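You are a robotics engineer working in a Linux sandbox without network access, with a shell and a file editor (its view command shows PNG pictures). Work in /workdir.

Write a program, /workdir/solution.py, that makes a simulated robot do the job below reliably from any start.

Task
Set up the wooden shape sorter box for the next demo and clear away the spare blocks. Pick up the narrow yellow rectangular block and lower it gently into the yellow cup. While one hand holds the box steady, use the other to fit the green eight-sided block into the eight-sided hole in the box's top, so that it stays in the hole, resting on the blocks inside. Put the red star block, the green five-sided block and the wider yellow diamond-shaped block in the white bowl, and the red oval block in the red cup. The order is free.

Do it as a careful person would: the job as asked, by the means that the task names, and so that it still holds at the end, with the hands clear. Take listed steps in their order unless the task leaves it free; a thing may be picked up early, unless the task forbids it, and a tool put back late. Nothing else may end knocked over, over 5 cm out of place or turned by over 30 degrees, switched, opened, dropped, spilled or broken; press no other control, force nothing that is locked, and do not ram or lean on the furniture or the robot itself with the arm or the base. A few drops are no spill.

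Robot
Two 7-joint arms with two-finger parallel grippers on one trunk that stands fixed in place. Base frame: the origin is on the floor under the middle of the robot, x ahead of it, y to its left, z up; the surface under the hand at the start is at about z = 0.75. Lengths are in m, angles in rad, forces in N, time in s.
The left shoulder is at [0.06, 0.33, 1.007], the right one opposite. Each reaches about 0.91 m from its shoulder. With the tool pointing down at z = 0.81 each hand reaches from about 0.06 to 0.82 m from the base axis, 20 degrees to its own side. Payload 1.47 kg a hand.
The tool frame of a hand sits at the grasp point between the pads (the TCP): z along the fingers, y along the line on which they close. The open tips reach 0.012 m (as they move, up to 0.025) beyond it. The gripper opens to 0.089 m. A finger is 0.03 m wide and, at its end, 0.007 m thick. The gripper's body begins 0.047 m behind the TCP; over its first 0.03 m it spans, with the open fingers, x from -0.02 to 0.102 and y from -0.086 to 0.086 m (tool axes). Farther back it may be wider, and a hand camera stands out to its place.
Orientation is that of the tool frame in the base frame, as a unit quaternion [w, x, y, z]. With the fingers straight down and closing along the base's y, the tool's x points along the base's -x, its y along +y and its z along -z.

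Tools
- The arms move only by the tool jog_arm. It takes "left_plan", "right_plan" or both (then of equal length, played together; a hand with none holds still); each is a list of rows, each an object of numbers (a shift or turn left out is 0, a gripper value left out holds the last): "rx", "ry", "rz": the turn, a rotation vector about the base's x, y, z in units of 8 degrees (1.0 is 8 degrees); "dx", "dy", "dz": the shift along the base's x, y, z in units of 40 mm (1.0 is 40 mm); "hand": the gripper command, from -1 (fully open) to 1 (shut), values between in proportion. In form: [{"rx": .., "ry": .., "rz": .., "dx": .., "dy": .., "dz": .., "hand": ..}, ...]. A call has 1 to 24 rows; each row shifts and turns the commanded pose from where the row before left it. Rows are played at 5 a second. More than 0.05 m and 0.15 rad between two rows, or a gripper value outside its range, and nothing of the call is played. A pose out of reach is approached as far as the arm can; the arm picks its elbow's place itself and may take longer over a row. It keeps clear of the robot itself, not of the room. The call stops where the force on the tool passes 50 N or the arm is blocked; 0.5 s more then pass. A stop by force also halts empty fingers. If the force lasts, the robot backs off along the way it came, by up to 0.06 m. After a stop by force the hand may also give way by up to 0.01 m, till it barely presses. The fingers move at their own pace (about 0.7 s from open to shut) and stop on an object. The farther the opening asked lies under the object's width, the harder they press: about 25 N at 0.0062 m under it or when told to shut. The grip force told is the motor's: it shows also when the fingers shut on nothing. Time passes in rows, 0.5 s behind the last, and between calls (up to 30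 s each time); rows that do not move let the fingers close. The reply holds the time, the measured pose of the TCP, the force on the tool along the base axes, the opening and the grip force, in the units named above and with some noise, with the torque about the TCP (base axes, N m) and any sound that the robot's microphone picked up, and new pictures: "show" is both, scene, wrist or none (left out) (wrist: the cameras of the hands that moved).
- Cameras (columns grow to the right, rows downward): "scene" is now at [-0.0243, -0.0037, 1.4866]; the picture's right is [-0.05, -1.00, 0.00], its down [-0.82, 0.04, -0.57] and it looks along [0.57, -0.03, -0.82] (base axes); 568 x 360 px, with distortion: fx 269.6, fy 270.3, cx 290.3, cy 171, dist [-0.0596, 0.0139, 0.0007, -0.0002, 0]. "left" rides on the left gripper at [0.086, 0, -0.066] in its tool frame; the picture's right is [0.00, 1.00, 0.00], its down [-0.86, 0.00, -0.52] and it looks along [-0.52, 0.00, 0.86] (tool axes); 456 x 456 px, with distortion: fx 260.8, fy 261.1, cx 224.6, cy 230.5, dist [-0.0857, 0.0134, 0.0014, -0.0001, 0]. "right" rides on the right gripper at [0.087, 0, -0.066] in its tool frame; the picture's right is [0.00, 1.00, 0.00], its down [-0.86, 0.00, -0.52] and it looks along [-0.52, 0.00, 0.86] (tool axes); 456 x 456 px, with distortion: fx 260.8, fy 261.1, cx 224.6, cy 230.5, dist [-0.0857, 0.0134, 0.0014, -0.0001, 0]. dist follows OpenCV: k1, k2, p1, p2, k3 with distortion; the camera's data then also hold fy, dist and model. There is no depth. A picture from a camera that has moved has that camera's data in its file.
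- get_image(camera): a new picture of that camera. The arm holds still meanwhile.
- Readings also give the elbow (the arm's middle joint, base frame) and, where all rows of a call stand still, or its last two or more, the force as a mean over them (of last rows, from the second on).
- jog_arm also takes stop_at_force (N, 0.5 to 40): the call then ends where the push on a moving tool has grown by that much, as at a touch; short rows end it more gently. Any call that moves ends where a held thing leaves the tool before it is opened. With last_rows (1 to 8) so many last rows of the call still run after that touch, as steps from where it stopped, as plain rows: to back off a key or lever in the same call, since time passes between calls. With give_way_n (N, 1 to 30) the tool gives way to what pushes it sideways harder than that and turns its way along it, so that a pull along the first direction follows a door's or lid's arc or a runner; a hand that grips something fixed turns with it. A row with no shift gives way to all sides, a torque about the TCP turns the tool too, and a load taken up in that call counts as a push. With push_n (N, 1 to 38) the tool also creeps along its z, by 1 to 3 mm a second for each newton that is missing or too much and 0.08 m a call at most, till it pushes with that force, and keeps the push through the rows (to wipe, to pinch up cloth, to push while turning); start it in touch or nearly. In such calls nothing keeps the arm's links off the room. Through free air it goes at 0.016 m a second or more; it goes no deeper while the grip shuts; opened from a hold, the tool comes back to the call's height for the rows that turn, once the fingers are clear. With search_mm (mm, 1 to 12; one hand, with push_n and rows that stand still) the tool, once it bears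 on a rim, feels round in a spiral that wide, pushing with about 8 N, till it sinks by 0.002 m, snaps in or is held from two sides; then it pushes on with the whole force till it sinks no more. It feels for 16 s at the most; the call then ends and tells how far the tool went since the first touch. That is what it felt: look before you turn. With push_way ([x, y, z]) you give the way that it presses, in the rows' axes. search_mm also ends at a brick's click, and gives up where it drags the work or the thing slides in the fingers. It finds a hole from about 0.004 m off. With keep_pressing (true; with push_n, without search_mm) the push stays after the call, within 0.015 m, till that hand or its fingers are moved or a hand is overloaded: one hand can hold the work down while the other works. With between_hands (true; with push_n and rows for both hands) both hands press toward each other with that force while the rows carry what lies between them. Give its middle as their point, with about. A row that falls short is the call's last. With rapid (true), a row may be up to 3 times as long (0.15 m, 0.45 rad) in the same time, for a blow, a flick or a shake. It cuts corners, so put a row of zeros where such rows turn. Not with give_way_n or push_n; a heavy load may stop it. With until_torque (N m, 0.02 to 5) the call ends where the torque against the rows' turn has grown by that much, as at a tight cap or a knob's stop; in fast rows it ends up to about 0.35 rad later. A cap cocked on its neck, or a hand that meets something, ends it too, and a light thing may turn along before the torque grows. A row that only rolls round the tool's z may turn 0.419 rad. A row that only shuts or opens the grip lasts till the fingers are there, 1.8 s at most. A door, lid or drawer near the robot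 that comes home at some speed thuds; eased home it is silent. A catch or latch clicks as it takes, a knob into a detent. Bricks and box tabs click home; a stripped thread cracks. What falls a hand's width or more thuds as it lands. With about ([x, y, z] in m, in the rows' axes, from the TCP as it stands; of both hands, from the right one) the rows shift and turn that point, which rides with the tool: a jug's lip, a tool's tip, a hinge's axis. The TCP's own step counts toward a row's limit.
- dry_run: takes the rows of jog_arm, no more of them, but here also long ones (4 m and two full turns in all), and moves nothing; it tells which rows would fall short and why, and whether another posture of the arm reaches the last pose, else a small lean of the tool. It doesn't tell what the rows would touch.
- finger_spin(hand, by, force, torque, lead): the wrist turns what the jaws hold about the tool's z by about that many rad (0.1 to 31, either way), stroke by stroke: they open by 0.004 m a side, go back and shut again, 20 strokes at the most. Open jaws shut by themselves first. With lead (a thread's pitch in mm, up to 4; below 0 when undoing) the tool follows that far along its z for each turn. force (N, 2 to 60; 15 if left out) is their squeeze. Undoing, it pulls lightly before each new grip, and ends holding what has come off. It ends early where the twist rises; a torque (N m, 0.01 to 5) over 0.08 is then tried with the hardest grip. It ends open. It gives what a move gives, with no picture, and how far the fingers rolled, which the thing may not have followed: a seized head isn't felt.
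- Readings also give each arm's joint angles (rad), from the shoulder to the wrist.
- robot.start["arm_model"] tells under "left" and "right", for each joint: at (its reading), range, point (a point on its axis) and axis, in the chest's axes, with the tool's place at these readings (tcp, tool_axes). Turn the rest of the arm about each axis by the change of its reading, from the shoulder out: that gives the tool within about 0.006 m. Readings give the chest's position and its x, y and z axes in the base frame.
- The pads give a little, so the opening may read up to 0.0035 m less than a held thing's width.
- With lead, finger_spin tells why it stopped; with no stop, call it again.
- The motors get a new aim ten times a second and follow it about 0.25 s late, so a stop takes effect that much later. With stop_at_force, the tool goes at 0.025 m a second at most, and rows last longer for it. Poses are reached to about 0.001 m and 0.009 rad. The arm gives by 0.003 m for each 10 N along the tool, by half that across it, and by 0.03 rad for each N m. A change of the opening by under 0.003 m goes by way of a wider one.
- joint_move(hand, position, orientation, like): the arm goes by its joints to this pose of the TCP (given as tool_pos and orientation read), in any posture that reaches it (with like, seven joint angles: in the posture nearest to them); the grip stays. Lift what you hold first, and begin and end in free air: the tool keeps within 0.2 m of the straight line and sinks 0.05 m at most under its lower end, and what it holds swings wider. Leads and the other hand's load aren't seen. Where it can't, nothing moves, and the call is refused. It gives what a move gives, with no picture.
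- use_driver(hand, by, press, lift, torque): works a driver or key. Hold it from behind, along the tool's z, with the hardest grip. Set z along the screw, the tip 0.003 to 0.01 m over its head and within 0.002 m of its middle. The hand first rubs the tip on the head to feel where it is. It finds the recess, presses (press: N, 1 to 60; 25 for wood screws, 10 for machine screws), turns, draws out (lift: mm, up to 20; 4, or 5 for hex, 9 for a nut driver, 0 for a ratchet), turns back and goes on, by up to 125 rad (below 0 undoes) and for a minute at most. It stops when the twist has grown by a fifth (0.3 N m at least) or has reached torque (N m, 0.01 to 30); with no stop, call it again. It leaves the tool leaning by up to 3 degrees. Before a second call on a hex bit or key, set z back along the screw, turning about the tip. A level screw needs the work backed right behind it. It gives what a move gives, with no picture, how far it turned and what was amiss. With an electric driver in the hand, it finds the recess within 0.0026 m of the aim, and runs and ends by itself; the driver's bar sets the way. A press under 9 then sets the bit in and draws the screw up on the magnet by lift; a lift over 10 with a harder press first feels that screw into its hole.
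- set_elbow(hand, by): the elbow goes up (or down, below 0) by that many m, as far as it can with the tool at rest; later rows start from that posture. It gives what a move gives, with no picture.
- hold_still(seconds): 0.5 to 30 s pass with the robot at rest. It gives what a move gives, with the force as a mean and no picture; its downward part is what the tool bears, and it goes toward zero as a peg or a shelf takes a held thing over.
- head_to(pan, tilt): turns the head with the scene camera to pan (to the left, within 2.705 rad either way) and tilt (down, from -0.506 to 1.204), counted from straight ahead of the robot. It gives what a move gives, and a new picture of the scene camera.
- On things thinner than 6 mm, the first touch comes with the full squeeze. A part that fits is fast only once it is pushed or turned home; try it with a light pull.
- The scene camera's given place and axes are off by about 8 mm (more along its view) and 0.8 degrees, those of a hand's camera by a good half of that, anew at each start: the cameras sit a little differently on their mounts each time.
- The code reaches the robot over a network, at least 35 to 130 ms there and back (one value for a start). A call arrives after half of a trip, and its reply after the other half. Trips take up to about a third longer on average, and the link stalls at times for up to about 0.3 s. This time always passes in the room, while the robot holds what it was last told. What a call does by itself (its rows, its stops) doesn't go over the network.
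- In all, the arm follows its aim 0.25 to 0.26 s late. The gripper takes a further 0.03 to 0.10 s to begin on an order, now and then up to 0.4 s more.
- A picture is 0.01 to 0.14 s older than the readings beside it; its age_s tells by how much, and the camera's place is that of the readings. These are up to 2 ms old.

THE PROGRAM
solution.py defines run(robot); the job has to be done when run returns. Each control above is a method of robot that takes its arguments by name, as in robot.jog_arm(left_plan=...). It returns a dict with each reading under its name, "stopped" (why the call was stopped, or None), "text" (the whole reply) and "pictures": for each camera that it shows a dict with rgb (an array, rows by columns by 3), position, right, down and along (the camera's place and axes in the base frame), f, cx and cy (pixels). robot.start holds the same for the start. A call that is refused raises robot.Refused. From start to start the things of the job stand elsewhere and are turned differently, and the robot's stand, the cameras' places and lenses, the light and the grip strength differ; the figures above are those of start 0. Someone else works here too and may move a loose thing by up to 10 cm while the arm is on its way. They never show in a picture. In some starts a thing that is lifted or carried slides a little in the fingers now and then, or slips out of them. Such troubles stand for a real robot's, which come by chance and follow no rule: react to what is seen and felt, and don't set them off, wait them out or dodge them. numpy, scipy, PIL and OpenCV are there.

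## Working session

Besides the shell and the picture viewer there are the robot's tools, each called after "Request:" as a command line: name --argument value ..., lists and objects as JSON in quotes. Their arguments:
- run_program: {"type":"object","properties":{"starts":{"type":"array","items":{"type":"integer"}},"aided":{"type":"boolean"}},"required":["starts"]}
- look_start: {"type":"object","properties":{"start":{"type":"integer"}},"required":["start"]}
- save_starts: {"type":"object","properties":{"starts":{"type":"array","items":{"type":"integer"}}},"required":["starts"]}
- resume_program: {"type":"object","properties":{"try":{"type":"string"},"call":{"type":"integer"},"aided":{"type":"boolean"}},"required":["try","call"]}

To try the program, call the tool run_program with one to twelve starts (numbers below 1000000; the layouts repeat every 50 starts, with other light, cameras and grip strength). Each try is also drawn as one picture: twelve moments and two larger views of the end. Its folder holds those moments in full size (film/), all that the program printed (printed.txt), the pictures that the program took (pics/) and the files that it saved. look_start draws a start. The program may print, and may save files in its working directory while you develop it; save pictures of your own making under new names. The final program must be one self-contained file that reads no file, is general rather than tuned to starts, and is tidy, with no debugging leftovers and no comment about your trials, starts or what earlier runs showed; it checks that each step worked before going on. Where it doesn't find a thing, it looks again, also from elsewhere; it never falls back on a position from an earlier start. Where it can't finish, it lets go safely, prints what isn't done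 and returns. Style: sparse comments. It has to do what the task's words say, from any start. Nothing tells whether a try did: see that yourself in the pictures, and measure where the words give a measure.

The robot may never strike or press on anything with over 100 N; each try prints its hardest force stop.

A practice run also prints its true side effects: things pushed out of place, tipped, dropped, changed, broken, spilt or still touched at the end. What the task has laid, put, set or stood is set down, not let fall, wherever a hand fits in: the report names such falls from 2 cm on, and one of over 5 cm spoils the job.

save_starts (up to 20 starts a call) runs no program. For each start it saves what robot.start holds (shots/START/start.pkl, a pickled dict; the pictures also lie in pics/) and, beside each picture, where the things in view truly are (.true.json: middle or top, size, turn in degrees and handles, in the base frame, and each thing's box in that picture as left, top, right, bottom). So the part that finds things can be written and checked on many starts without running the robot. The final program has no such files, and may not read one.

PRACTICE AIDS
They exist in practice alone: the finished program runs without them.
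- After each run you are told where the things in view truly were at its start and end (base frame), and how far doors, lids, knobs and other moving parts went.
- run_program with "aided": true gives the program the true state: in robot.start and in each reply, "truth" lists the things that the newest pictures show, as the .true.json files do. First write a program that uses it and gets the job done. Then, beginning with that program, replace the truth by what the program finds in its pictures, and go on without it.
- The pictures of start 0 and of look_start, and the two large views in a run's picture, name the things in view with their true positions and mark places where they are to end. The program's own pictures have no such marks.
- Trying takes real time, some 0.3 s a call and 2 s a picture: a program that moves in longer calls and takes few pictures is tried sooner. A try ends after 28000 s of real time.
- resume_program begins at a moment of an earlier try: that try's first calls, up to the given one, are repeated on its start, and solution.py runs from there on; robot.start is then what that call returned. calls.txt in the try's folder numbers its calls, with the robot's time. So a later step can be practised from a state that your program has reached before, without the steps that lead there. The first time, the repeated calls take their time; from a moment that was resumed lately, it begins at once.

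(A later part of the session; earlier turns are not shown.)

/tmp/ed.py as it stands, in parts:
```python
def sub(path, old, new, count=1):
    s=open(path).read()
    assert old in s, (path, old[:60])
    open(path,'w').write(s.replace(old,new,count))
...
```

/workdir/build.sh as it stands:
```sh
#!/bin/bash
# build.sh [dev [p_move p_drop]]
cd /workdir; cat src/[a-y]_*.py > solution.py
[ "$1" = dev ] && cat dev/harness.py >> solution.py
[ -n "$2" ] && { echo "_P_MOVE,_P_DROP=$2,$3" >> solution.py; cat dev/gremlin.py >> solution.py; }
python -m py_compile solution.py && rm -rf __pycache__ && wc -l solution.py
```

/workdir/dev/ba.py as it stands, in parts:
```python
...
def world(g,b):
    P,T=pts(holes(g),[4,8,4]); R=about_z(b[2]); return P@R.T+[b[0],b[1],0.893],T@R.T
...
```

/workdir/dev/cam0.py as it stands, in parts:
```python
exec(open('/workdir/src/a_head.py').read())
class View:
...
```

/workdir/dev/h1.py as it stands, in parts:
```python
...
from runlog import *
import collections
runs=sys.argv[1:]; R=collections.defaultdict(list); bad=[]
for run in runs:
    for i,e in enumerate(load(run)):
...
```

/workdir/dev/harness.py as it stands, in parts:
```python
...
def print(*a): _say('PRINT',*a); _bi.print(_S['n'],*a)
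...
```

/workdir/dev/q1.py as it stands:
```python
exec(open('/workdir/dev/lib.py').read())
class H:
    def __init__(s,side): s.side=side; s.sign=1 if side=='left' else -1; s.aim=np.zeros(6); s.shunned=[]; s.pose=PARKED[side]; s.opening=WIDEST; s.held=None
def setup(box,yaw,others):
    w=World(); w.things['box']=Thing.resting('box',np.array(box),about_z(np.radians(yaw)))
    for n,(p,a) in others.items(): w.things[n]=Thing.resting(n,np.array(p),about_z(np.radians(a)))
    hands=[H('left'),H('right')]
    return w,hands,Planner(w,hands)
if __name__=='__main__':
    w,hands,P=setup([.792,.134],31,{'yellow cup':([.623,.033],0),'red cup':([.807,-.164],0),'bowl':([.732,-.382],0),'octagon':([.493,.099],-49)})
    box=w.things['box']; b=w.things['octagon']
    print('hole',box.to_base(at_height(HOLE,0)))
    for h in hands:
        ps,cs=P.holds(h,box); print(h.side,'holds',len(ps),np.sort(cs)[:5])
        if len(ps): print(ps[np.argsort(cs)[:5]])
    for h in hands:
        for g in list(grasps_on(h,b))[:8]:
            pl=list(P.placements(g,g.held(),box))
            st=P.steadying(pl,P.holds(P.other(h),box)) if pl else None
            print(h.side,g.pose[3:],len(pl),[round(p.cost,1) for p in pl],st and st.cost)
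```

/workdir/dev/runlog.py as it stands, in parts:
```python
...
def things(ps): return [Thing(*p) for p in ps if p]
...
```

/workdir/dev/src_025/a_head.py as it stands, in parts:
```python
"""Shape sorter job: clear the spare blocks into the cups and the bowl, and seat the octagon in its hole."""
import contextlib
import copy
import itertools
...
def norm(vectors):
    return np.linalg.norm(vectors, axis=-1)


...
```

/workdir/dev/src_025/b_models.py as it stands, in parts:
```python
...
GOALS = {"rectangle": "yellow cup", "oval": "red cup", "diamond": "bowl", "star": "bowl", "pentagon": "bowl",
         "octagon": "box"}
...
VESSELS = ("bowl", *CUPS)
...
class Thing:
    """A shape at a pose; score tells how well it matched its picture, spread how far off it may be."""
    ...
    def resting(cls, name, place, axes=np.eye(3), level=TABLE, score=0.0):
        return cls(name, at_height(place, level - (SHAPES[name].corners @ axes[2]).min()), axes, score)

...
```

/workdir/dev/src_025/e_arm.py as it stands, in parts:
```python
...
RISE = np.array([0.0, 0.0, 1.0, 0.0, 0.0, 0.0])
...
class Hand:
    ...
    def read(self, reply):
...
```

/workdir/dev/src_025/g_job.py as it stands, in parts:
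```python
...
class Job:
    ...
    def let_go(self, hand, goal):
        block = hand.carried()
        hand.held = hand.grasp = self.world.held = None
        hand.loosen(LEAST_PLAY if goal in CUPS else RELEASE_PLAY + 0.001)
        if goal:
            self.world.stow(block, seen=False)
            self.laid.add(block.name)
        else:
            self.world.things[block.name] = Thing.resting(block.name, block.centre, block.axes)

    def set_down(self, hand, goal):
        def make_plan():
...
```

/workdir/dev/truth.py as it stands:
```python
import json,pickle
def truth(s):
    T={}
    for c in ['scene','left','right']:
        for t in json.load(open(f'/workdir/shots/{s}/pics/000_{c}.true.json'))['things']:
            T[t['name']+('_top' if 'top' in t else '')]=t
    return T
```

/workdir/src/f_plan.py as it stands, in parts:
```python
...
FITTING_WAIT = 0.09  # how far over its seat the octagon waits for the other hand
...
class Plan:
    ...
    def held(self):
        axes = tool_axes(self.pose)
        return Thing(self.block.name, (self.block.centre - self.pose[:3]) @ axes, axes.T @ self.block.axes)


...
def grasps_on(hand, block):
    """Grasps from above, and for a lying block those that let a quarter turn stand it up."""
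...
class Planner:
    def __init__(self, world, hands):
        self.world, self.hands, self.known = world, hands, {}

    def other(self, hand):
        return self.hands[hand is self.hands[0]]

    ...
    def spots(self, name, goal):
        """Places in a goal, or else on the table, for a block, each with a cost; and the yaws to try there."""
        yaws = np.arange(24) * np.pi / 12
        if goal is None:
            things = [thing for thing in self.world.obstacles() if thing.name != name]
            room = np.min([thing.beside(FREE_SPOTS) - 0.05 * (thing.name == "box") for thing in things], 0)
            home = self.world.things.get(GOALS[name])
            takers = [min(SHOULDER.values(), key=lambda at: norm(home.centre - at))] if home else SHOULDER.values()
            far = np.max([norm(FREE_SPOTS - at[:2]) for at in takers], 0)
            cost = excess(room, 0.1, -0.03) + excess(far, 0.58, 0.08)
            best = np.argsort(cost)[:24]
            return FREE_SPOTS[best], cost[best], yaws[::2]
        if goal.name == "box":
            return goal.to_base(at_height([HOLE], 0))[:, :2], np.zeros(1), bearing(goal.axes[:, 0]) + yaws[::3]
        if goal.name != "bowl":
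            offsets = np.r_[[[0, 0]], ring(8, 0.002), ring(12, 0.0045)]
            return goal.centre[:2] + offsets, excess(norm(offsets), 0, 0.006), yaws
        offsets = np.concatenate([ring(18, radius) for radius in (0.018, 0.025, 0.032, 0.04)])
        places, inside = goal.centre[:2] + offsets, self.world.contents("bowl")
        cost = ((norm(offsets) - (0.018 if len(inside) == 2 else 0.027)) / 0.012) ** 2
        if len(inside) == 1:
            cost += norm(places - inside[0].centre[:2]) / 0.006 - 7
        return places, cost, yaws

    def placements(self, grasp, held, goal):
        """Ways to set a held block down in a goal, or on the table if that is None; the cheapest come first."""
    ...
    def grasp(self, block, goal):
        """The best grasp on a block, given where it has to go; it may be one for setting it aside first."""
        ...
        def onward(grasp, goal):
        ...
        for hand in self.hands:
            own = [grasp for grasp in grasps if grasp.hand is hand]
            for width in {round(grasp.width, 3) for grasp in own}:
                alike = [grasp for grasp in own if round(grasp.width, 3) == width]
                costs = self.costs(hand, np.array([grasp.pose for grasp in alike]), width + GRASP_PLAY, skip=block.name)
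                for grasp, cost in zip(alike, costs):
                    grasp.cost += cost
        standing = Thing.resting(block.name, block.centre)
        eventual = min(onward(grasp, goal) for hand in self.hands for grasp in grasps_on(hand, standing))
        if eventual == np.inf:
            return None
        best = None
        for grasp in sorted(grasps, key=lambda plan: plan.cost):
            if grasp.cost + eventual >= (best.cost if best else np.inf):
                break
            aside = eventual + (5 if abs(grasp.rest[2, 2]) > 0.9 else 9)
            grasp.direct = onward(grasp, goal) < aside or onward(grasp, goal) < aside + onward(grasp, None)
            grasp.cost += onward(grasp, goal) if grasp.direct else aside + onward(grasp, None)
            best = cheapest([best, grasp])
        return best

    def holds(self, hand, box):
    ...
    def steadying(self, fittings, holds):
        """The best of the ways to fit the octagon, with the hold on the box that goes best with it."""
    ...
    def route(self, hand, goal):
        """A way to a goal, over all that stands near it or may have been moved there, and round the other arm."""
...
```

```bash
cd /workdir && cat dev/ed.py && PYTHONPATH=dev python - <<'E'
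from ed import sub
sub('src/a_head.py','import contextlib\n','import collections\nimport contextlib\n')
sub('src/f_plan.py','''        self.world, self.hands, self.known = world, hands, {}
''','''        self.world, self.hands, self.known, self.detours = world, hands, {}, collections.Counter()
''')
sub('src/f_plan.py','''            home = self.world.things.get(GOALS[name])
''','''            home = GOALS[name] in VESSELS and self.world.things.get(GOALS[name])
''')
sub('src/f_plan.py','''        eventual = min(onward(grasp, goal) for hand in self.hands for grasp in grasps_on(hand, standing))
        if eventual == np.inf:
            return None
''','''        later = [(onward(grasp, goal), grasp.cost) for hand in self.hands for grasp in grasps_on(hand, standing)]
        least, regrasp = min(later)[0], min(map(sum, later))
        if least == np.inf:
            return None
''')
sub('src/f_plan.py','''            if grasp.cost + eventual >= (best''','''            if grasp.cost + least >= (best''')
sub('src/f_plan.py','''            aside = eventual + (5 if abs(grasp.rest[2, 2]) > 0.9 else 9)
''','''            aside = regrasp + (3.5 if abs(grasp.rest[2, 2]) > 0.9 else 7.5) + 2 * self.detours[block.name]
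''')
sub('src/g_job.py','''            self.world.things[block.name] = Thing.resting(block.name, block.centre, block.axes)
''','''            self.world.things[block.name] = Thing.resting(block.name, block.centre, block.axes)
            self.planner.detours[block.name] += 1
''')
E
diff -r dev/src_025 src; for s in 2 14; do dev/show.sh 027_start$s 75 130 | grep -E "held|fit |lower|in_goal" | cut -c1-130; done
```

```text
def sub(path, old, new, count=1):
    s=open(path).read()
    assert old in s, (path, old[:60])
    open(path,'w').write(s.replace(old,new,count))
def cut(path, start, end, new):
    s=open(path).read(); i=s.index(start); j=s.index(end,i) if end else len(s)
    open(path,'w').write(s[:i]+new+s[j:])
diff -r dev/src_025/a_head.py src/a_head.py
1a2
> import collections
diff -r dev/src_025/f_plan.py src/f_plan.py
7c7
< LEANS = (0.0, 0.1, 0.2, 0.3, 0.42, 0.55, -0.2, -0.4)
---
> LEANS = (0.0, 0.1, 0.2, 0.3, 0.42, 0.55, 0.7, 0.85, 1.0, -0.2, -0.4)
67c67
<         self.world, self.hands, self.known = world, hands, {}
---
>         self.world, self.hands, self.known, self.detours = world, hands, {}, collections.Counter()
119c119
<             home = self.world.things.get(GOALS[name])
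---
>             home = GOALS[name] in VESSELS and self.world.things.get(GOALS[name])
185,186c185,187
<         eventual = min(onward(grasp, goal) for hand in self.hands for grasp in grasps_on(hand, standing))
<         if eventual == np.inf:
---
>         later = [(onward(grasp, goal), grasp.cost) for hand in self.hands for grasp in grasps_on(hand, standing)]
>         least, regrasp = min(later)[0], min(map(sum, later))
>         if least == np.inf:
190c191
<             if grasp.cost + eventual >= (best.cost if best else np.inf):
---
>             if grasp.cost + least >= (best.cost if best else np.inf):
192c193
<             aside = eventual + (5 if abs(grasp.rest[2, 2]) > 0.9 else 9)
---
>             aside = regrasp + (3.5 if abs(grasp.rest[2, 2]) > 0.9 else 7.5) + 2 * self.detours[block.name]
diff -r dev/src_025/g_job.py src/g_job.py
253a254
>             self.planner.detours[block.name] += 1
[82 t173 c33]  lower (5,) False miss [-1.3  0.8 -0.8  0.2  0.9 -4.6]
[85 t175 c34]   fit  21 s0.63 moved [-0.2  0.5  0.1] [ 0.2 -0.2  0.5]
[85 t175 c34]   held octagon [0.396 0.31  0.77 ] s0.00 sp3 ERR [0.9 1.6 0. ] -1 tilt 1/0 [-0.164  0.003  0.138]
[86 t178 c34] == fit []
[88 t184 c34]   fit  22 s0.72 moved [ 0.  -1.  -0.6] [-0.4  0.1 -1.6]
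[88 t184 c34]   held octagon [0.755 0.181 0.987] s0.00 sp3 ERR [ 0.2 -0.2  0.8] -0 tilt 2/1 [-0.164  0.003  0.138]
[93 t192 c34]   fit  23 s0.72 moved [-0.1 -0.1  0.1] [-0.1  0.   0.3]
[93 t192 c34]   held octagon [0.755 0.181 0.987] s0.00 sp3 ERR [ 0.2 -0.3  0.7] -0 tilt 1/1 [-0.164  0.003  0.138]
[94 t196 c35]  lower (4, 0.002) True miss [-3.6  0.1  8.4 -0.9 -6.4 -2.4]
[97 t201 c35]   fit  24 s0.72 moved [-0.1 -0.1 -0.4] [-0.   0.1 -0.1]
[97 t201 c35]   held octagon [0.759 0.181 0.949] s0.00 sp3 ERR [0.6 0.1 1. ] 0 tilt 0/1 [-0.164  0.003  0.138]
[99 t203 c35]   fit  25 s0.72 moved [ 0.2 -0.1 -0.2] [-0.  0.  0.]
[99 t203 c35]   held octagon [0.76  0.182 0.926] s0.00 sp3 ERR [0.2 0.2 0.4] 0 tilt 0/1 [-0.164  0.003  0.138]
[102 t209 c35]  lower (5, 0.001) True miss [-0.2  0.8  5.8 -0.8 -0.6 -0.2]
[105 t214 c35]  lower (5, 0.001) True miss [0.6 0.  5.7 2.6 3.8 0.8]
[107 t218 c35]  lower (5, 0.001) False miss [-0.1 -0.5  5.9 -0.2  2.3 -0.9]
[109 t221 c35]  lower (5, 0.001) False miss [ 0.3  0.2  0.1 -0.2  1.6  1. ]
[110 t223 c35]  lower (8, 0.002) False miss [-0.9  0.  -0.9 -0.2  0.9  2.9]
[114 t227 c36]  in_goal 26 octagon [0.76  0.184 0.889] s0.95 sp4 ERR [ 1.3 -0.1 13. ] -0 tilt 0/2
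[118 t234 c36]  lower (10, 0.003) False miss [-0.4  0.5  1.6  0.   0.   0. ]
[77 t161 c33]  lower (5,) False miss [ 0.4  0.1 -0.5  3.2 -6.4 -0.9]
[80 t164 c33]   fit  20 s0.61 moved [ 0.7  1.1 -0.8] [ 0.5 -0.1  1.3]
[80 t164 c33]   held octagon [0.378 0.159 0.77 ] s0.00 sp3 ERR [-0.8  1.3  0. ] -1 tilt 1/0 [ 0.851  0.007 -0.699]
[81 t166 c33] == fit []
[83 t172 c34]   fit  21 s0.69 moved [-0.3 -0.8 -0.9] [-0.3  0.  -1.7]
[83 t172 c34]   held octagon [0.721 0.086 0.985] s0.00 sp3 ERR [-0.3  0.4  0.2] 1 tilt 2/1 [ 0.851  0.007 -0.699]
[87 t180 c34]   fit  22 s0.68 moved [-0.  0. -0.] [-0.  -0.1  0. ]
[87 t180 c34]   held octagon [0.721 0.087 0.985] s0.00 sp3 ERR [-0.4  0.5  0.2] 1 tilt 2/1 [ 0.851  0.007 -0.699]
[88 t184 c34]  lower (4, 0.002) True miss [-0.1  0.7  8.5  1.8 -2.   2.1]
[91 t188 c35]   fit  23 s0.66 moved [ 0.  -0.1  0. ] [-0.1 -0.1 -0.1]
[91 t188 c35]   held octagon [0.721 0.088 0.948] s0.00 sp3 ERR [0.7 0.8 0.4] 1 tilt 0/0 [ 0.851  0.007 -0.699]
[93 t191 c35]   fit  24 s0.65 moved [0.1 0.2 0.1] [ 0.  -0.1  0.2]
[93 t191 c35]   held octagon [0.72  0.088 0.927] s0.00 sp3 ERR [0.5 0.9 0. ] 1 tilt 1/1 [ 0.851  0.007 -0.699]
[95 t196 c35]  lower (5, 0.001) False miss [ 0.5 -0.5 -0.6  0.5 -0.7  1.4]
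[96 t198 c35]  lower (8, 0.002) False miss [ 0.1  1.   0.3  0.5 -0.7  1.4]
[100 t202 c35]  in_goal 25 octagon [0.722 0.088 0.892] s0.95 sp3 ERR [ 0.9  1.4 16. ] 0 tilt 0/3
[104 t208 c36]  lower (10, 0.003) False miss [1.2 0.4 1.7 0.  1.7 0.9]
```

```bash
cd /workdir && cat > dev/q5.py <<'E'
exec(open('/workdir/dev/q1.py').read().split("if __name__")[0])
from multiprocessing import Pool
def one(seed):
    R=np.random.default_rng(seed)
    while True:
        b=np.array([R.uniform(.68,.82),R.uniform(0,.25)])
        if norm(b)<.83: break
    yaw=R.uniform(-20,160)
    def free(lo,hi,others,gap):
        while True:
            p=R.uniform(lo,hi)
            if norm(p-b)>.15 and norm(p)<.82 and all(norm(p-o)>gap for o in others): return p
    o=free([.38,.03],[.67,.33],[],0); yc=free([.5,-.25],[.8,.15],[o],.1); rc=free([.55,-.4],[.8,-.06],[o,yc],.11)
    w,hands,P=setup(b,yaw,{'yellow cup':(yc,0),'red cup':(rc,0),'octagon':(o,R.uniform(0,45))})
    out=f'{seed} box {b} {yaw:.0f} oct {o}'
    for k in range(5):
        t0=time.process_time(); g=P.grasp(w.things['octagon'],w.things['box'])
        if not g: return out+' NONE'
        out+=f' | {g.hand.side[0]}{"d" if g.direct else "a"} {norm(g.pose[4:]):.2f} c{g.cost:.0f} t{time.process_time()-t0:.1f}'
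        w.things.pop('octagon')
        if g.direct:
            st=P.steadying(P.placements(g,g.held(),w.things['box']),P.holds(P.other(g.hand),w.things['box']))
            if not st: return out+' NOFIT'
            f=st.fitting; g.hand.pose=f.pose+FITTING_WAIT*RISE; g.hand.opening=.033; st.hand.opening=0
            try: P.route(st.hand,st.pose+.025*RISE)
            except Setback: return out+' NOROUTE'
            return out
        p=next(P.placements(g,g.held(),None)); w.things['octagon']=Thing.resting('octagon',p.block.centre,p.block.axes); P.detours['octagon']+=1
    return out+' LOOP'
if __name__=='__main__':
    for r in Pool().imap(one,range(int(sys.argv[1]),int(sys.argv[2]))): print(r,flush=True)
E
time OMP_NUM_THREADS=1 python dev/q5.py 0 120 > /tmp/q5.txt; grep -c . /tmp/q5.txt; grep -E "NONE|NOFIT|LOOP|NOROUTE|[lr]a " /tmp/q5.txt; awk -F'|' '{print $NF}' /tmp/q5.txt | awk '{print $1,$2}' | sort | uniq -c; grep -o " t[0-9.]*" /tmp/q5.txt | sort -V | tail -2
```

```text
120
      4 ld 0.10
     11 ld 0.20
     11 ld 0.30
     10 ld 0.42
      9 ld 0.55
      3 ld 0.70
      1 rd 0.10
      2 rd 0.20
      7 rd 0.30
     15 rd 0.42
     13 rd 0.55
     23 rd 0.70
      6 rd 0.85
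      5 rd 1.00
 t2.0
 t2.1
real	1m16.961s
user	2m25.440s
sys	0m5.667s
```

```bash
cd /workdir && ./build.sh && grep -c "_say\|_LOG\|FORCED" solution.py; awk 'length>120' solution.py | wc -l; ls runs | sed 's/.*start//' | sort -n | uniq | tail -15 | xargs
```

```text
1593 solution.py
0
0
137 138 139 215 216 217 218 219 220 221 222 223 224 225 226
```

Request:
run_program --starts '[1047,1002,1008,1010,1014,1023,1034,1044,1011,1039]' --aided false

```text
start 1047: the program ran to its end; ended at 408 s after 225 calls; force stops 0; side effects: none; picture: runs/028_start1047/film.png
truly, at the start (base frame, m): rectangle block middle [0.842, 0.123, 0.913], turned 16.0 degrees; cup yellow top [0.623, 0.033, 0.754], turned -46.0 degrees; shape sorter box middle [0.792, 0.134, 0.821], turned 31.0 degrees; octagon block middle [0.493, 0.099, 0.77], turned -49.0 degrees; octagon hole top [0.785, 0.092, 0.886], turned 31.0 degrees; star block middle [0.413, 0.163, 0.77], turned -20.0 degrees; bowl top [0.734, -0.372, 0.757], turned 12.0 degrees; pentagon block middle [0.78, -0.071, 0.77], turned -55.0 degrees; diamond block middle [0.559, -0.093, 0.77], turned 44.0 degrees; oval block middle [0.533, 0.018, 0.77], turned 145.0 degrees; cup red top [0.807, -0.164, 0.754], turned -179.0 degrees
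truly, at the end (base frame, m): rectangle block middle [0.624, 0.032, 0.774], turned -120.0 degrees; cup yellow top [0.623, 0.033, 0.754], turned -46.0 degrees; shape sorter box middle [0.792, 0.134, 0.821], turned 32.0 degrees; octagon block middle [0.785, 0.093, 0.876], turned -148.0 degrees; octagon hole top [0.785, 0.092, 0.886], turned 32.0 degrees; star block middle [0.76, -0.386, 0.782], turned -101.0 degrees; bowl top [0.738, -0.383, 0.757], turned 12.0 degrees; pentagon block middle [0.735, -0.414, 0.789], turned -134.0 degrees; diamond block middle [0.722, -0.378, 0.778], turned 49.0 degrees; oval block middle [0.811, -0.164, 0.774], turned 103.0 degrees; cup red top [0.807, -0.165, 0.754], turned -179.0 degrees; round peg middle [0.577, -0.54, 0.784], turned -90.0 degrees; square peg middle [0.577, -0.59, 0.784], turned -90.0 degrees; sorting tray middle [0.542, -0.6, 0.762], turned -90.0 degrees
truly, parts that move: sliding lid slides from 0 (shut) to 120 (open) mm: -0 at the start, -0 to -0 on the way, -0 at the end

start 1002: the program ran to its end; ended at 356 s after 189 calls; force stops 0; side effects: none; picture: runs/028_start1002/film.png
truly, at the start (base frame, m): rectangle block middle [0.725, 0.238, 0.913], turned 110.0 degrees; cup yellow top [0.743, 0.013, 0.754], turned 173.0 degrees; shape sorter box middle [0.718, 0.188, 0.821], turned 126.0 degrees; octagon block middle [0.395, 0.308, 0.77], turned -111.0 degrees; octagon hole top [0.76, 0.184, 0.886], turned 126.0 degrees; star block middle [0.457, 0.009, 0.77], turned 105.0 degrees; bowl top [0.433, -0.37, 0.757], turned -12.0 degrees; pentagon block middle [0.575, -0.359, 0.77], turned 167.0 degrees; diamond block middle [0.341, -0.149, 0.77], turned 39.0 degrees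; oval block middle [0.475, 0.192, 0.77], turned -66.0 degrees
truly, at the end (base frame, m): rectangle block middle [0.746, 0.012, 0.774], turned 90.0 degrees; cup yellow top [0.743, 0.013, 0.754], turned 172.0 degrees; shape sorter box middle [0.718, 0.188, 0.821], turned 126.0 degrees; octagon block middle [0.759, 0.184, 0.876], turned -144.0 degrees; octagon hole top [0.76, 0.184, 0.886], turned 126.0 degrees; star block middle [0.449, -0.378, 0.781], turned 25.0 degrees; bowl top [0.437, -0.367, 0.757], turned -12.0 degrees; pentagon block middle [0.46, -0.346, 0.788], turned 0.0 degrees; diamond block middle [0.421, -0.36, 0.777], turned 40.0 degrees; oval block middle [0.664, -0.323, 0.774], turned -90.0 degrees; cup red top [0.665, -0.324, 0.754], turned -15.0 degrees; round peg middle [0.485, -0.534, 0.784], turned -90.0 degrees; bowl middle [0.437, -0.367, 0.778], turned -12.0 degrees; square peg middle [0.485, -0.584, 0.784], turned -90.0 degrees; sorting tray middle [0.45, -0.594, 0.762], turned -90.0 degrees; hexagonal peg middle [0.485, -0.634, 0.784], turned -90.0 degrees
truly, parts that move: sliding lid slides from 0 (shut) to 120 (open) mm: -0 at the start, -0 to -0 on the way, -0 at the end

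start 1008: the program ran to its end; ended at 369 s after 196 calls; force stops 0; side effects: none; picture: runs/028_start1008/film.png
truly, at the start (base frame, m): rectangle block middle [0.758, 0.243, 0.913], turned 131.0 degrees; cup yellow top [0.797, 0.017, 0.754], turned -93.0 degrees; shape sorter box middle [0.77, 0.194, 0.821], turned 147.0 degrees; octagon block middle [0.407, 0.33, 0.77], turned 110.0 degrees; octagon hole top [0.811, 0.205, 0.886], turned 147.0 degrees; star block middle [0.462, 0.164, 0.77], turned -129.0 degrees; bowl top [0.522, -0.369, 0.757], turned 81.0 degrees; pentagon block middle [0.593, -0.003, 0.77], turned 131.0 degrees; diamond block middle [0.456, 0.033, 0.77], turned 162.0 degrees; oval block middle [0.651, -0.104, 0.77], turned -133.0 degrees
truly, at the end (base frame, m): rectangle block middle [0.799, 0.017, 0.774], turned 92.0 degrees; cup yellow top [0.797, 0.017, 0.754], turned -92.0 degrees; shape sorter box middle [0.77, 0.194, 0.821], turned 147.0 degrees; octagon block middle [0.81, 0.205, 0.876], turned 147.0 degrees; octagon hole top [0.811, 0.205, 0.886], turned 147.0 degrees; star block middle [0.499, -0.381, 0.782], turned 54.0 degrees; bowl top [0.517, -0.368, 0.757], turned 78.0 degrees; pentagon block middle [0.49, -0.35, 0.789], turned 155.0 degrees; diamond block middle [0.53, -0.359, 0.777], turned 153.0 degrees; oval block middle [0.711, -0.248, 0.774], turned -90.0 degrees; round peg middle [0.535, -0.518, 0.784], turned -90.0 degrees; square peg middle [0.535, -0.568, 0.784], turned -90.0 degrees; sorting tray middle [0.5, -0.578, 0.762], turned -90.0 degrees; hexagonal peg middle [0.535, -0.618, 0.784], turned -90.0 degrees; bowl middle [0.517, -0.368, 0.778], turned 78.0 degrees
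truly, parts that move: sliding lid slides from 0 (shut) to 120 (open) mm: -0 at the start, -0 to -0 on the way, -0 at the end; controller turret turns from 0 (shut) to -50 (open) degrees: 0 at the start, 0 to 0 on the way, 0 at the end

start 1010: the program ran to its end; ended at 391 s after 194 calls; force stops 0; side effects: none; picture: runs/028_start1010/film.png
truly, at the start (base frame, m): rectangle block middle [0.719, 0.283, 0.913], turned 124.0 degrees; cup yellow top [0.541, 0.092, 0.754], turned -148.0 degrees; shape sorter box middle [0.725, 0.233, 0.821], turned 140.0 degrees; octagon block middle [0.384, 0.25, 0.77], turned 4.0 degrees; octagon hole top [0.766, 0.239, 0.886], turned 140.0 degrees; star block middle [0.368, 0.083, 0.77], turned 67.0 degrees; bowl top [0.542, -0.317, 0.757], turned 144.0 degrees; pentagon block middle [0.397, -0.104, 0.77], turned 82.0 degrees; diamond block middle [0.445, -0.021, 0.77], turned 70.0 degrees; oval block middle [0.634, 0.034, 0.77], turned 109.0 degrees; cup red top [0.731, -0.377, 0.754], turned -131.0 degrees
truly, at the end (base frame, m): rectangle block middle [0.54, 0.092, 0.774], turned -120.0 degrees; shape sorter box middle [0.725, 0.233, 0.821], turned 140.0 degrees; octagon block middle [0.766, 0.239, 0.876], turned 95.0 degrees; octagon hole top [0.766, 0.239, 0.886], turned 140.0 degrees; star block middle [0.556, -0.34, 0.783], turned -75.0 degrees; bowl top [0.539, -0.322, 0.757], turned 142.0 degrees; pentagon block middle [0.51, -0.329, 0.788], turned 70.0 degrees; diamond block middle [0.535, -0.308, 0.777], turned 1.0 degrees; oval block middle [0.731, -0.377, 0.774], turned 90.0 degrees; round peg middle [0.537, -0.49, 0.784], turned -90.0 degrees; square peg middle [0.537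, -0.54, 0.784], turned -90.0 degrees; sorting tray middle [0.502, -0.55, 0.762], turned -90.0 degrees; hexagonal peg middle [0.537, -0.59, 0.784], turned -90.0 degrees
truly, parts that move: sliding lid slides from 0 (shut) to 120 (open) mm: -0 at the start, -0 to -0 on the way, -0 at the end; controller turret turns from 0 (shut) to -50 (open) degrees: 0 at the start, 0 to 0 on the way, 0 at the end; controller upper arm turns from 0 (shut) to 30 (open) degrees: -0 at the start, -0 to -0 on the way, -0 at the end

start 1014: the program ran to its end; ended at 377 s after 190 calls; force stops 0; side effects: none; picture: runs/028_start1014/film.png
truly, at the start (base frame, m): rectangle block middle [0.667, 0.121, 0.913], turned 135.0 degrees; shape sorter box middle [0.682, 0.073, 0.821], turned 151.0 degrees; octagon block middle [0.378, 0.157, 0.77], turned -179.0 degrees; octagon hole top [0.721, 0.087, 0.886], turned 151.0 degrees; star block middle [0.48, 0.124, 0.77], turned -169.0 degrees; bowl top [0.389, -0.309, 0.757], turned -151.0 degrees; pentagon block middle [0.416, -0.174, 0.77], turned -51.0 degrees; diamond block middle [0.377, -0.098, 0.77], turned 88.0 degrees; oval block middle [0.504, 0.01, 0.77], turned 92.0 degrees; bowl middle [0.389, -0.309, 0.778], turned -151.0 degrees; nesting cup middle [0.627, -0.175, 0.78], turned -101.0 degrees; round power plug middle [0.668, 0.521, 0.771], turned -100.0 degrees; network plug middle [0.672, 0.497, 0.776], turned -100.0 degrees
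truly, at the end (base frame, m): rectangle block middle [0.629, -0.175, 0.774], turned 60.0 degrees; shape sorter box middle [0.682, 0.073, 0.821], turned 151.0 degrees; octagon block middle [0.721, 0.086, 0.876], turned -29.0 degrees; octagon hole top [0.721, 0.087, 0.886], turned 151.0 degrees; star block middle [0.368, -0.296, 0.781], turned 122.0 degrees; bowl top [0.382, -0.312, 0.757], turned -156.0 degrees; pentagon block middle [0.356, -0.332, 0.789], turned 160.0 degrees; diamond block middle [0.395, -0.322, 0.777], turned 25.0 degrees; oval block middle [0.736, -0.133, 0.774], turned -29.0 degrees; bowl middle [0.382, -0.312, 0.778], turned -156.0 degrees; round peg middle [0.55, -0.54, 0.784], turned -90.0 degrees; square peg middle [0.55, -0.59, 0.784], turned -90.0 degrees; sorting tray middle [0.515, -0.6, 0.762], turned -90.0 degrees; hexagonal peg middle [0.55, -0.64, 0.784], turned -90.0 degrees
truly, parts that move: sliding lid slides from 0 (shut) to 120 (open) mm: -0 at the start, -0 to -0 on the way, -0 at the end; controller turret turns from 0 (shut) to -50 (open) degrees: 0 at the start, 0 to 0 on the way, 0 at the end

start 1023: the program ran to its end; ended at 403 s after 210 calls; force stops 0; side effects: none; picture: runs/028_start1023/film.png
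truly, at the start (base frame, m): rectangle block middle [0.678, 0.145, 0.913], turned -107.0 degrees; cup yellow top [0.806, -0.081, 0.754], turned -175.0 degrees; shape sorter box middle [0.714, 0.181, 0.821], turned -91.0 degrees; octagon block middle [0.429, 0.276, 0.77], turned 72.0 degrees; octagon hole top [0.683, 0.209, 0.886], turned -91.0 degrees; star block middle [0.391, 0.016, 0.77], turned 68.0 degrees; bowl top [0.423, -0.19, 0.757], turned 178.0 degrees; pentagon block middle [0.478, -0.08, 0.77], turned 28.0 degrees; diamond block middle [0.533, 0.084, 0.77], turned 154.0 degrees; oval block middle [0.666, -0.097, 0.77], turned 21.0 degrees; cup red top [0.662, -0.303, 0.754], turned -13.0 degrees; bowl middle [0.423, -0.19, 0.778], turned 178.0 degrees
truly, at the end (base frame, m): rectangle block middle [0.805, -0.085, 0.774], turned -76.0 degrees; cup yellow top [0.804, -0.084, 0.754], turned -176.0 degrees; shape sorter box middle [0.714, 0.181, 0.821], turned -91.0 degrees; octagon block middle [0.684, 0.209, 0.876], turned 179.0 degrees; octagon hole top [0.683, 0.209, 0.886], turned -91.0 degrees; star block middle [0.413, -0.167, 0.782], turned 25.0 degrees; bowl top [0.418, -0.188, 0.757], turned -179.0 degrees; pentagon block middle [0.388, -0.194, 0.788], turned -7.0 degrees; diamond block middle [0.426, -0.203, 0.777], turned -178.0 degrees; oval block middle [0.662, -0.303, 0.774], turned -76.0 degrees; cup red top [0.662, -0.303, 0.754], turned -13.0 degrees; round peg middle [0.582, -0.54, 0.784], turned -90.0 degrees; square peg middle [0.582, -0.59, 0.784], turned -90.0 degrees; sorting tray middle [0.547, -0.6, 0.762], turned -90.0 degrees
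truly, parts that move: sliding lid slides from 0 (shut) to 120 (open) mm: -0 at the start, -0 to -0 on the way, -0 at the end; controller turret turns from 0 (shut) to -50 (open) degrees: 0 at the start, 0 to 0 on the way, 0 at the end

start 1034: the program ran to its end; ended at 369 s after 192 calls; force stops 0; side effects: none; picture: runs/028_start1034/film.png
truly, at the start (base frame, m): rectangle block middle [0.686, 0.112, 0.913], turned -142.0 degrees; cup yellow top [0.449, -0.123, 0.754], turned 157.0 degrees; shape sorter box middle [0.736, 0.121, 0.821], turned -126.0 degrees; octagon block middle [0.451, 0.094, 0.77], turned 2.0 degrees; octagon hole top [0.727, 0.162, 0.886], turned -126.0 degrees; star block middle [0.404, -0.006, 0.77], turned -135.0 degrees; bowl top [0.495, -0.39, 0.757], turned 50.0 degrees; pentagon block middle [0.665, -0.369, 0.77], turned -7.0 degrees; diamond block middle [0.584, -0.247, 0.77], turned -101.0 degrees; oval block middle [0.51, 0.02, 0.77], turned 72.0 degrees; nesting cup middle [0.449, -0.123, 0.78], turned 157.0 degrees
truly, at the end (base frame, m): rectangle block middle [0.45, -0.125, 0.774], turned -136.0 degrees; cup yellow top [0.449, -0.124, 0.754], turned 157.0 degrees; shape sorter box middle [0.736, 0.121, 0.821], turned -126.0 degrees; octagon block middle [0.727, 0.161, 0.876], turned 9.0 degrees; octagon hole top [0.727, 0.162, 0.886], turned -126.0 degrees; star block middle [0.513, -0.403, 0.782], turned 159.0 degrees; bowl top [0.492, -0.393, 0.757], turned 48.0 degrees; pentagon block middle [0.477, -0.417, 0.786], turned -15.0 degrees; diamond block middle [0.483, -0.38, 0.778], turned -167.0 degrees; oval block middle [0.758, -0.194, 0.774], turned 105.0 degrees; round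 peg middle [0.475, -0.59, 0.784], turned -90.0 degrees; square peg middle [0.475, -0.64, 0.784], turned -90.0 degrees; bowl middle [0.492, -0.393, 0.778], turned 48.0 degrees; sorting tray middle [0.44, -0.65, 0.762], turned -90.0 degrees; hexagonal peg middle [0.475, -0.69, 0.784], turned -90.0 degrees
truly, parts that move: sliding lid slides from 0 (shut) to 120 (open) mm: -0 at the start, -0 to -0 on the way, -0 at the end; controller turret turns from 0 (shut) to -50 (open) degrees: 0 at the start, 0 to 0 on the way, 0 at the end

start 1044: the program ran to its end; ended at 455 s after 224 calls; force stops 0; side effects: none; picture: runs/028_start1044/film.png
truly, at the start (base frame, m): rectangle block middle [0.744, 0.226, 0.913], turned -161.0 degrees; cup yellow top [0.746, 0.048, 0.754], turned -22.0 degrees; shape sorter box middle [0.794, 0.219, 0.821], turned -145.0 degrees; octagon block middle [0.54, 0.299, 0.77], turned 39.0 degrees; octagon hole top [0.799, 0.261, 0.886], turned -145.0 degrees; star block middle [0.579, 0.065, 0.77], turned -11.0 degrees; bowl top [0.569, -0.307, 0.757], turned 88.0 degrees; pentagon block middle [0.612, -0.096, 0.77], turned 151.0 degrees; diamond block middle [0.757, -0.114, 0.77], turned 2.0 degrees; oval block middle [0.535, 0.146, 0.77], turned 141.0 degrees; cup red top [0.765, -0.276, 0.754], turned -151.0 degrees
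truly, at the end (base frame, m): rectangle block middle [0.747, 0.048, 0.774], turned -105.0 degrees; cup yellow top [0.746, 0.048, 0.754], turned -22.0 degrees; shape sorter box middle [0.794, 0.219, 0.821], turned -145.0 degrees; octagon block middle [0.799, 0.26, 0.876], turned -55.0 degrees; octagon hole top [0.799, 0.261, 0.886], turned -145.0 degrees; star block middle [0.558, -0.294, 0.78], turned -79.0 degrees; bowl top [0.566, -0.309, 0.757], turned 90.0 degrees; pentagon block middle [0.549, -0.329, 0.783], turned -103.0 degrees; diamond block middle [0.583, -0.312, 0.779], turned -78.0 degrees; oval block middle [0.764, -0.277, 0.774], turned 94.0 degrees; round peg middle [0.591, -0.49, 0.784], turned -90.0 degrees; sorting tray middle [0.556, -0.55, 0.762], turned -90.0 degrees; square peg middle [0.591, -0.54, 0.784], turned -90.0 degrees
truly, parts that move: sliding lid slides from 0 (shut) to 120 (open) mm: -0 at the start, -0 to -0 on the way, -0 at the end; controller turret turns from 0 (shut) to -50 (open) degrees: 0 at the start, 0 to 0 on the way, 0 at the end; controller upper arm turns from 0 (shut) to 30 (open) degrees: -0 at the start, -0 to -0 on the way, -0 at the end
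octagon: the box or the block has moved.
octagon: the box or the block has moved.

start 1011: the program ran to its end; ended at 359 s after 183 calls; force stops 0; side effects: none; picture: runs/028_start1011/film.png
truly, at the start (base frame, m): rectangle block middle [0.374, 0.129, 0.913], turned -80.0 degrees; shape sorter box middle [0.389, 0.177, 0.821], turned -64.0 degrees; octagon block middle [0.564, 0.265, 0.77], turned 105.0 degrees; octagon hole top [0.349, 0.188, 0.886], turned -64.0 degrees; star block middle [0.456, -0.031, 0.77], turned -116.0 degrees; bowl top [0.386, -0.346, 0.757], turned -175.0 degrees; pentagon block middle [0.49, -0.213, 0.77], turned -157.0 degrees; diamond block middle [0.348, -0.064, 0.77], turned 132.0 degrees; oval block middle [0.518, -0.128, 0.77], turned -76.0 degrees; cup red top [0.583, -0.446, 0.754], turned 25.0 degrees; clover block middle [0.342, 0.183, 0.839], turned 26.0 degrees; sliding lid middle [0.363, 0.232, 0.829], slid to -0.0 (shut 0.0, open 0.12); parallelogram block middle [0.363, 0.132, 0.779], turned -60.0 degrees; triangle block middle [0.443, 0.163, 0.779], turned -30.0 degrees; square block middle [0.342, 0.183, 0.774], turned -64.0 degrees; trapezoid block middle [0.411, 0.229, 0.779], turned 116.0 degrees
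truly, at the end (base frame, m): rectangle block middle [0.632, -0.025, 0.774], turned -135.0 degrees; shape sorter box middle [0.389, 0.177, 0.821], turned -64.0 degrees; octagon block middle [0.349, 0.188, 0.876], turned 161.0 degrees; octagon hole top [0.349, 0.188, 0.886], turned -64.0 degrees; star block middle [0.378, -0.32, 0.783], turned -47.0 degrees; bowl top [0.38, -0.344, 0.757], turned -176.0 degrees; pentagon block middle [0.355, -0.355, 0.786], turned -156.0 degrees; diamond block middle [0.39, -0.355, 0.777], turned 23.0 degrees; oval block middle [0.584, -0.446, 0.774], turned -91.0 degrees; cup red top [0.583, -0.446, 0.754], turned 25.0 degrees; round peg middle [0.414, -0.54, 0.784], turned -90.0 degrees; square peg middle [0.414, -0.59, 0.784], turned -90.0 degrees; hexagonal peg middle [0.414, -0.64, 0.784], turned -90.0 degrees; sorting tray middle [0.379, -0.6, 0.762], turned -90.0 degrees; bowl middle [0.38, -0.344, 0.778], turned -176.0 degrees; sliding lid middle [0.363, 0.232, 0.829], slid to -0.0 (shut 0.0, open 0.12)
truly, parts that move: sliding lid slides from 0 (shut) to 120 (open) mm: -0 at the start, -0 to -0 on the way, -0 at the end

start 1039: the program ran to its end; ended at 350 s after 188 calls; force stops 0; side effects: none; picture: runs/028_start1039/film.png
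truly, at the start (base frame, m): rectangle block middle [0.341, 0.117, 0.913], turned 131.0 degrees; shape sorter box middle [0.352, 0.068, 0.821], turned 146.0 degrees; octagon block middle [0.563, 0.298, 0.77], turned 133.0 degrees; octagon hole top [0.393, 0.079, 0.886], turned 146.0 degrees; star block middle [0.506, -0.003, 0.77], turned -153.0 degrees; bowl top [0.518, -0.385, 0.757], turned -12.0 degrees; pentagon block middle [0.404, -0.119, 0.77], turned 55.0 degrees; diamond block middle [0.318, -0.177, 0.77], turned 82.0 degrees; oval block middle [0.596, -0.104, 0.77], turned 103.0 degrees; clover block middle [0.396, 0.087, 0.839], turned -124.0 degrees; sliding lid middle [0.403, 0.034, 0.829], slid to -0.0 (shut 0.0, open 0.12); hexagon block middle [0.396, 0.087, 0.805], turned 146.0 degrees; square block middle [0.396, 0.087, 0.774], turned 146.0 degrees; trapezoid block middle [0.36, 0.012, 0.779], turned -34.0 degrees; triangle block middle [0.299, 0.052, 0.779], turned -180.0 degrees; bowl middle [0.518, -0.385, 0.778], turned -12.0 degrees
truly, at the end (base frame, m): rectangle block middle [0.584, -0.002, 0.774], turned 119.0 degrees; shape sorter box middle [0.352, 0.068, 0.821], turned 146.0 degrees; octagon block middle [0.392, 0.078, 0.876], turned 147.0 degrees; octagon hole top [0.393, 0.079, 0.886], turned 146.0 degrees; star block middle [0.539, -0.395, 0.782], turned 176.0 degrees; bowl top [0.516, -0.393, 0.757], turned -9.0 degrees; pentagon block middle [0.501, -0.418, 0.786], turned 100.0 degrees; diamond block middle [0.503, -0.383, 0.778], turned 30.0 degrees; oval block middle [0.694, -0.078, 0.774], turned 105.0 degrees; round peg middle [0.435, -0.531, 0.784], turned -90.0 degrees; square peg middle [0.435, -0.581, 0.784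], turned -90.0 degrees; hexagonal peg middle [0.435, -0.631, 0.784], turned -90.0 degrees; sorting tray middle [0.4, -0.591, 0.762], turned -90.0 degrees; bowl middle [0.516, -0.393, 0.778], turned -9.0 degrees
truly, parts that move: sliding lid slides from 0 (shut) to 120 (open) mm: -0 at the start, -0 to -0 on the way, -0 at the end
```

View /workdir/runs/028_start1044/film.png

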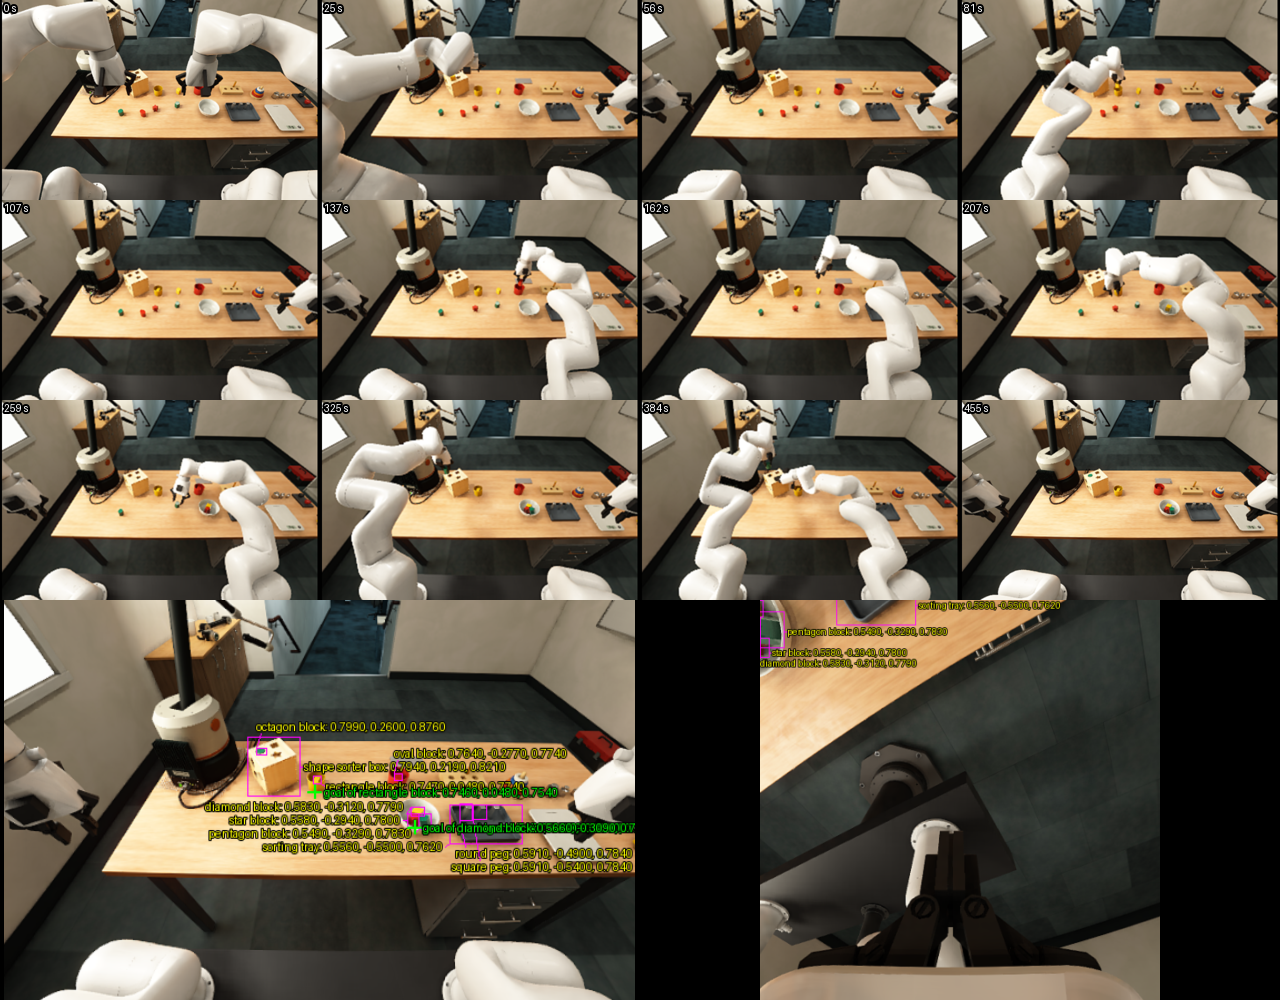

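```bash
cd /workdir && tail -62 runs/028_start1044/calls.txt | cut -c1-170; ls runs/028_start1044/pics | grep png | tail -14 | xargs; python - <<'E'
import sys
sys.path.insert(0,'/workdir/dev')
from truth import truth
for s in (10,11,14,34,39,8):
    T=truth(s); print(s,[ (n,T[n]['top'][:2]) for n in ('cup yellow_top','cup red_top') if n in T])
E
```

```text
163 318.8 s jog_arm
164 324.5 s jog_arm
165 325.9 s jog_arm
166 326.7 s jog_arm
167 328.5 s jog_arm
168 329.3 s jog_arm
169 335.6 s jog_arm
170 337.6 s jog_arm
171 338.4 s jog_arm
172 342.6 s jog_arm
173 344.4 s jog_arm
174 346.1 s jog_arm
175 346.9 s jog_arm
176 348.6 s jog_arm
177 349.6 s jog_arm
178 351.9 s jog_arm
179 354.1 s jog_arm
180 356.3 s hold_still
181 362.0 s jog_arm
182 363.3 s jog_arm
183 366.0 s jog_arm
184 366.9 s jog_arm
185 368.4 s jog_arm
186 369.2 s jog_arm
187 375.8 s jog_arm
188 377.8 s jog_arm
189 378.9 s jog_arm
190 379.7 s jog_arm
191 384.1 s jog_arm
192 386.0 s jog_arm
193 387.6 s jog_arm
194 388.4 s jog_arm
195 390.3 s jog_arm
196 391.2 s jog_arm
197 393.7 s jog_arm
198 395.7 s jog_arm
199 397.8 s hold_still
200 403.4 s jog_arm
201 404.4 s jog_arm
202 407.1 s jog_arm
203 408.0 s jog_arm
204 414.1 s jog_arm
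205 415.4 s jog_arm
206 416.3 s jog_arm
207 420.8 s jog_arm
208 422.6 s jog_arm
209 424.2 s jog_arm
210 425.1 s jog_arm
211 426.9 s jog_arm
212 427.8 s jog_arm
213 430.0 s jog_arm
214 432.6 s jog_arm
215 435.1 s jog_arm
216 436.4 s jog_arm
217 437.3 s jog_arm
218 438.9 s jog_arm
219 439.7 s jog_arm
220 441.3 s jog_arm
221 442.3 s jog_arm
222 447.8 s jog_arm
223 454.1 s jog_arm
224 455.4 s jog_arm
200_left.png 205_left.png 210_left.png 212_left.png 220_left.png 222_left.png 226_left.png 231_left.png 233_left.png 241_left.png 244_left.png 248_left.png 250_left.png 258_left.png
10 [('cup yellow_top', [0.541, 0.092]), ('cup red_top', [0.731, -0.377])]
11 [('cup yellow_top', [0.632, -0.024]), ('cup red_top', [0.583, -0.446])]
14 [('cup yellow_top', [0.627, -0.175]), ('cup red_top', [0.736, -0.133])]
34 [('cup yellow_top', [0.449, -0.123]), ('cup red_top', [0.758, -0.194])]
39 [('cup yellow_top', [0.584, -0.005]), ('cup red_top', [0.699, -0.079])]
8 [('cup yellow_top', [0.797, 0.017]), ('cup red_top', [0.713, -0.248])]
```

```bash
cd /workdir && cp solution.py dev/final_028.py && rm -rf dev/src_028 && cp -r src dev/src_028 && ./build.sh dev
```

```text
1690 solution.py
```

Request:
resume_program --try "028_start1044" --call 1 --aided true

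```text
start 1044: the program ran to its end; ended at 374 s after 189 calls; force stops 0; side effects: none; picture: runs/029_start1044/film.png
truly, at the start (base frame, m): rectangle block middle [0.744, 0.226, 0.913], turned -161.0 degrees; cup yellow top [0.746, 0.048, 0.754], turned -22.0 degrees; shape sorter box middle [0.794, 0.219, 0.821], turned -145.0 degrees; octagon block middle [0.54, 0.299, 0.77], turned 39.0 degrees; octagon hole top [0.799, 0.261, 0.886], turned -145.0 degrees; star block middle [0.579, 0.065, 0.77], turned -11.0 degrees; bowl top [0.569, -0.307, 0.757], turned 88.0 degrees; pentagon block middle [0.612, -0.096, 0.77], turned 151.0 degrees; diamond block middle [0.757, -0.114, 0.77], turned 2.0 degrees; oval block middle [0.535, 0.146, 0.77], turned 141.0 degrees; cup red top [0.765, -0.276, 0.754], turned -151.0 degrees
truly, at the end (base frame, m): rectangle block middle [0.747, 0.049, 0.774], turned -105.0 degrees; cup yellow top [0.746, 0.049, 0.754], turned -22.0 degrees; shape sorter box middle [0.794, 0.219, 0.821], turned -145.0 degrees; octagon block middle [0.798, 0.26, 0.876], turned -55.0 degrees; octagon hole top [0.799, 0.261, 0.886], turned -145.0 degrees; star block middle [0.549, -0.295, 0.781], turned -80.0 degrees; bowl top [0.564, -0.309, 0.757], turned 93.0 degrees; pentagon block middle [0.55, -0.335, 0.787], turned -117.0 degrees; diamond block middle [0.58, -0.312, 0.778], turned -76.0 degrees; oval block middle [0.763, -0.276, 0.774], turned 92.0 degrees; round peg middle [0.591, -0.49, 0.784], turned -90.0 degrees; sorting tray middle [0.556, -0.55, 0.762], turned -90.0 degrees; square peg middle [0.591, -0.54, 0.784], turned -90.0 degrees
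truly, parts that move: sliding lid slides from 0 (shut) to 120 (open) mm: -0 at the start, -0 to -0 on the way, -0 at the end; controller turret turns from 0 (shut) to -50 (open) degrees: 0 at the start, 0 to 0 on the way, 0 at the end; controller upper arm turns from 0 (shut) to 30 (open) degrees: -0 at the start, -0 to -0 on the way, -0 at the end
```

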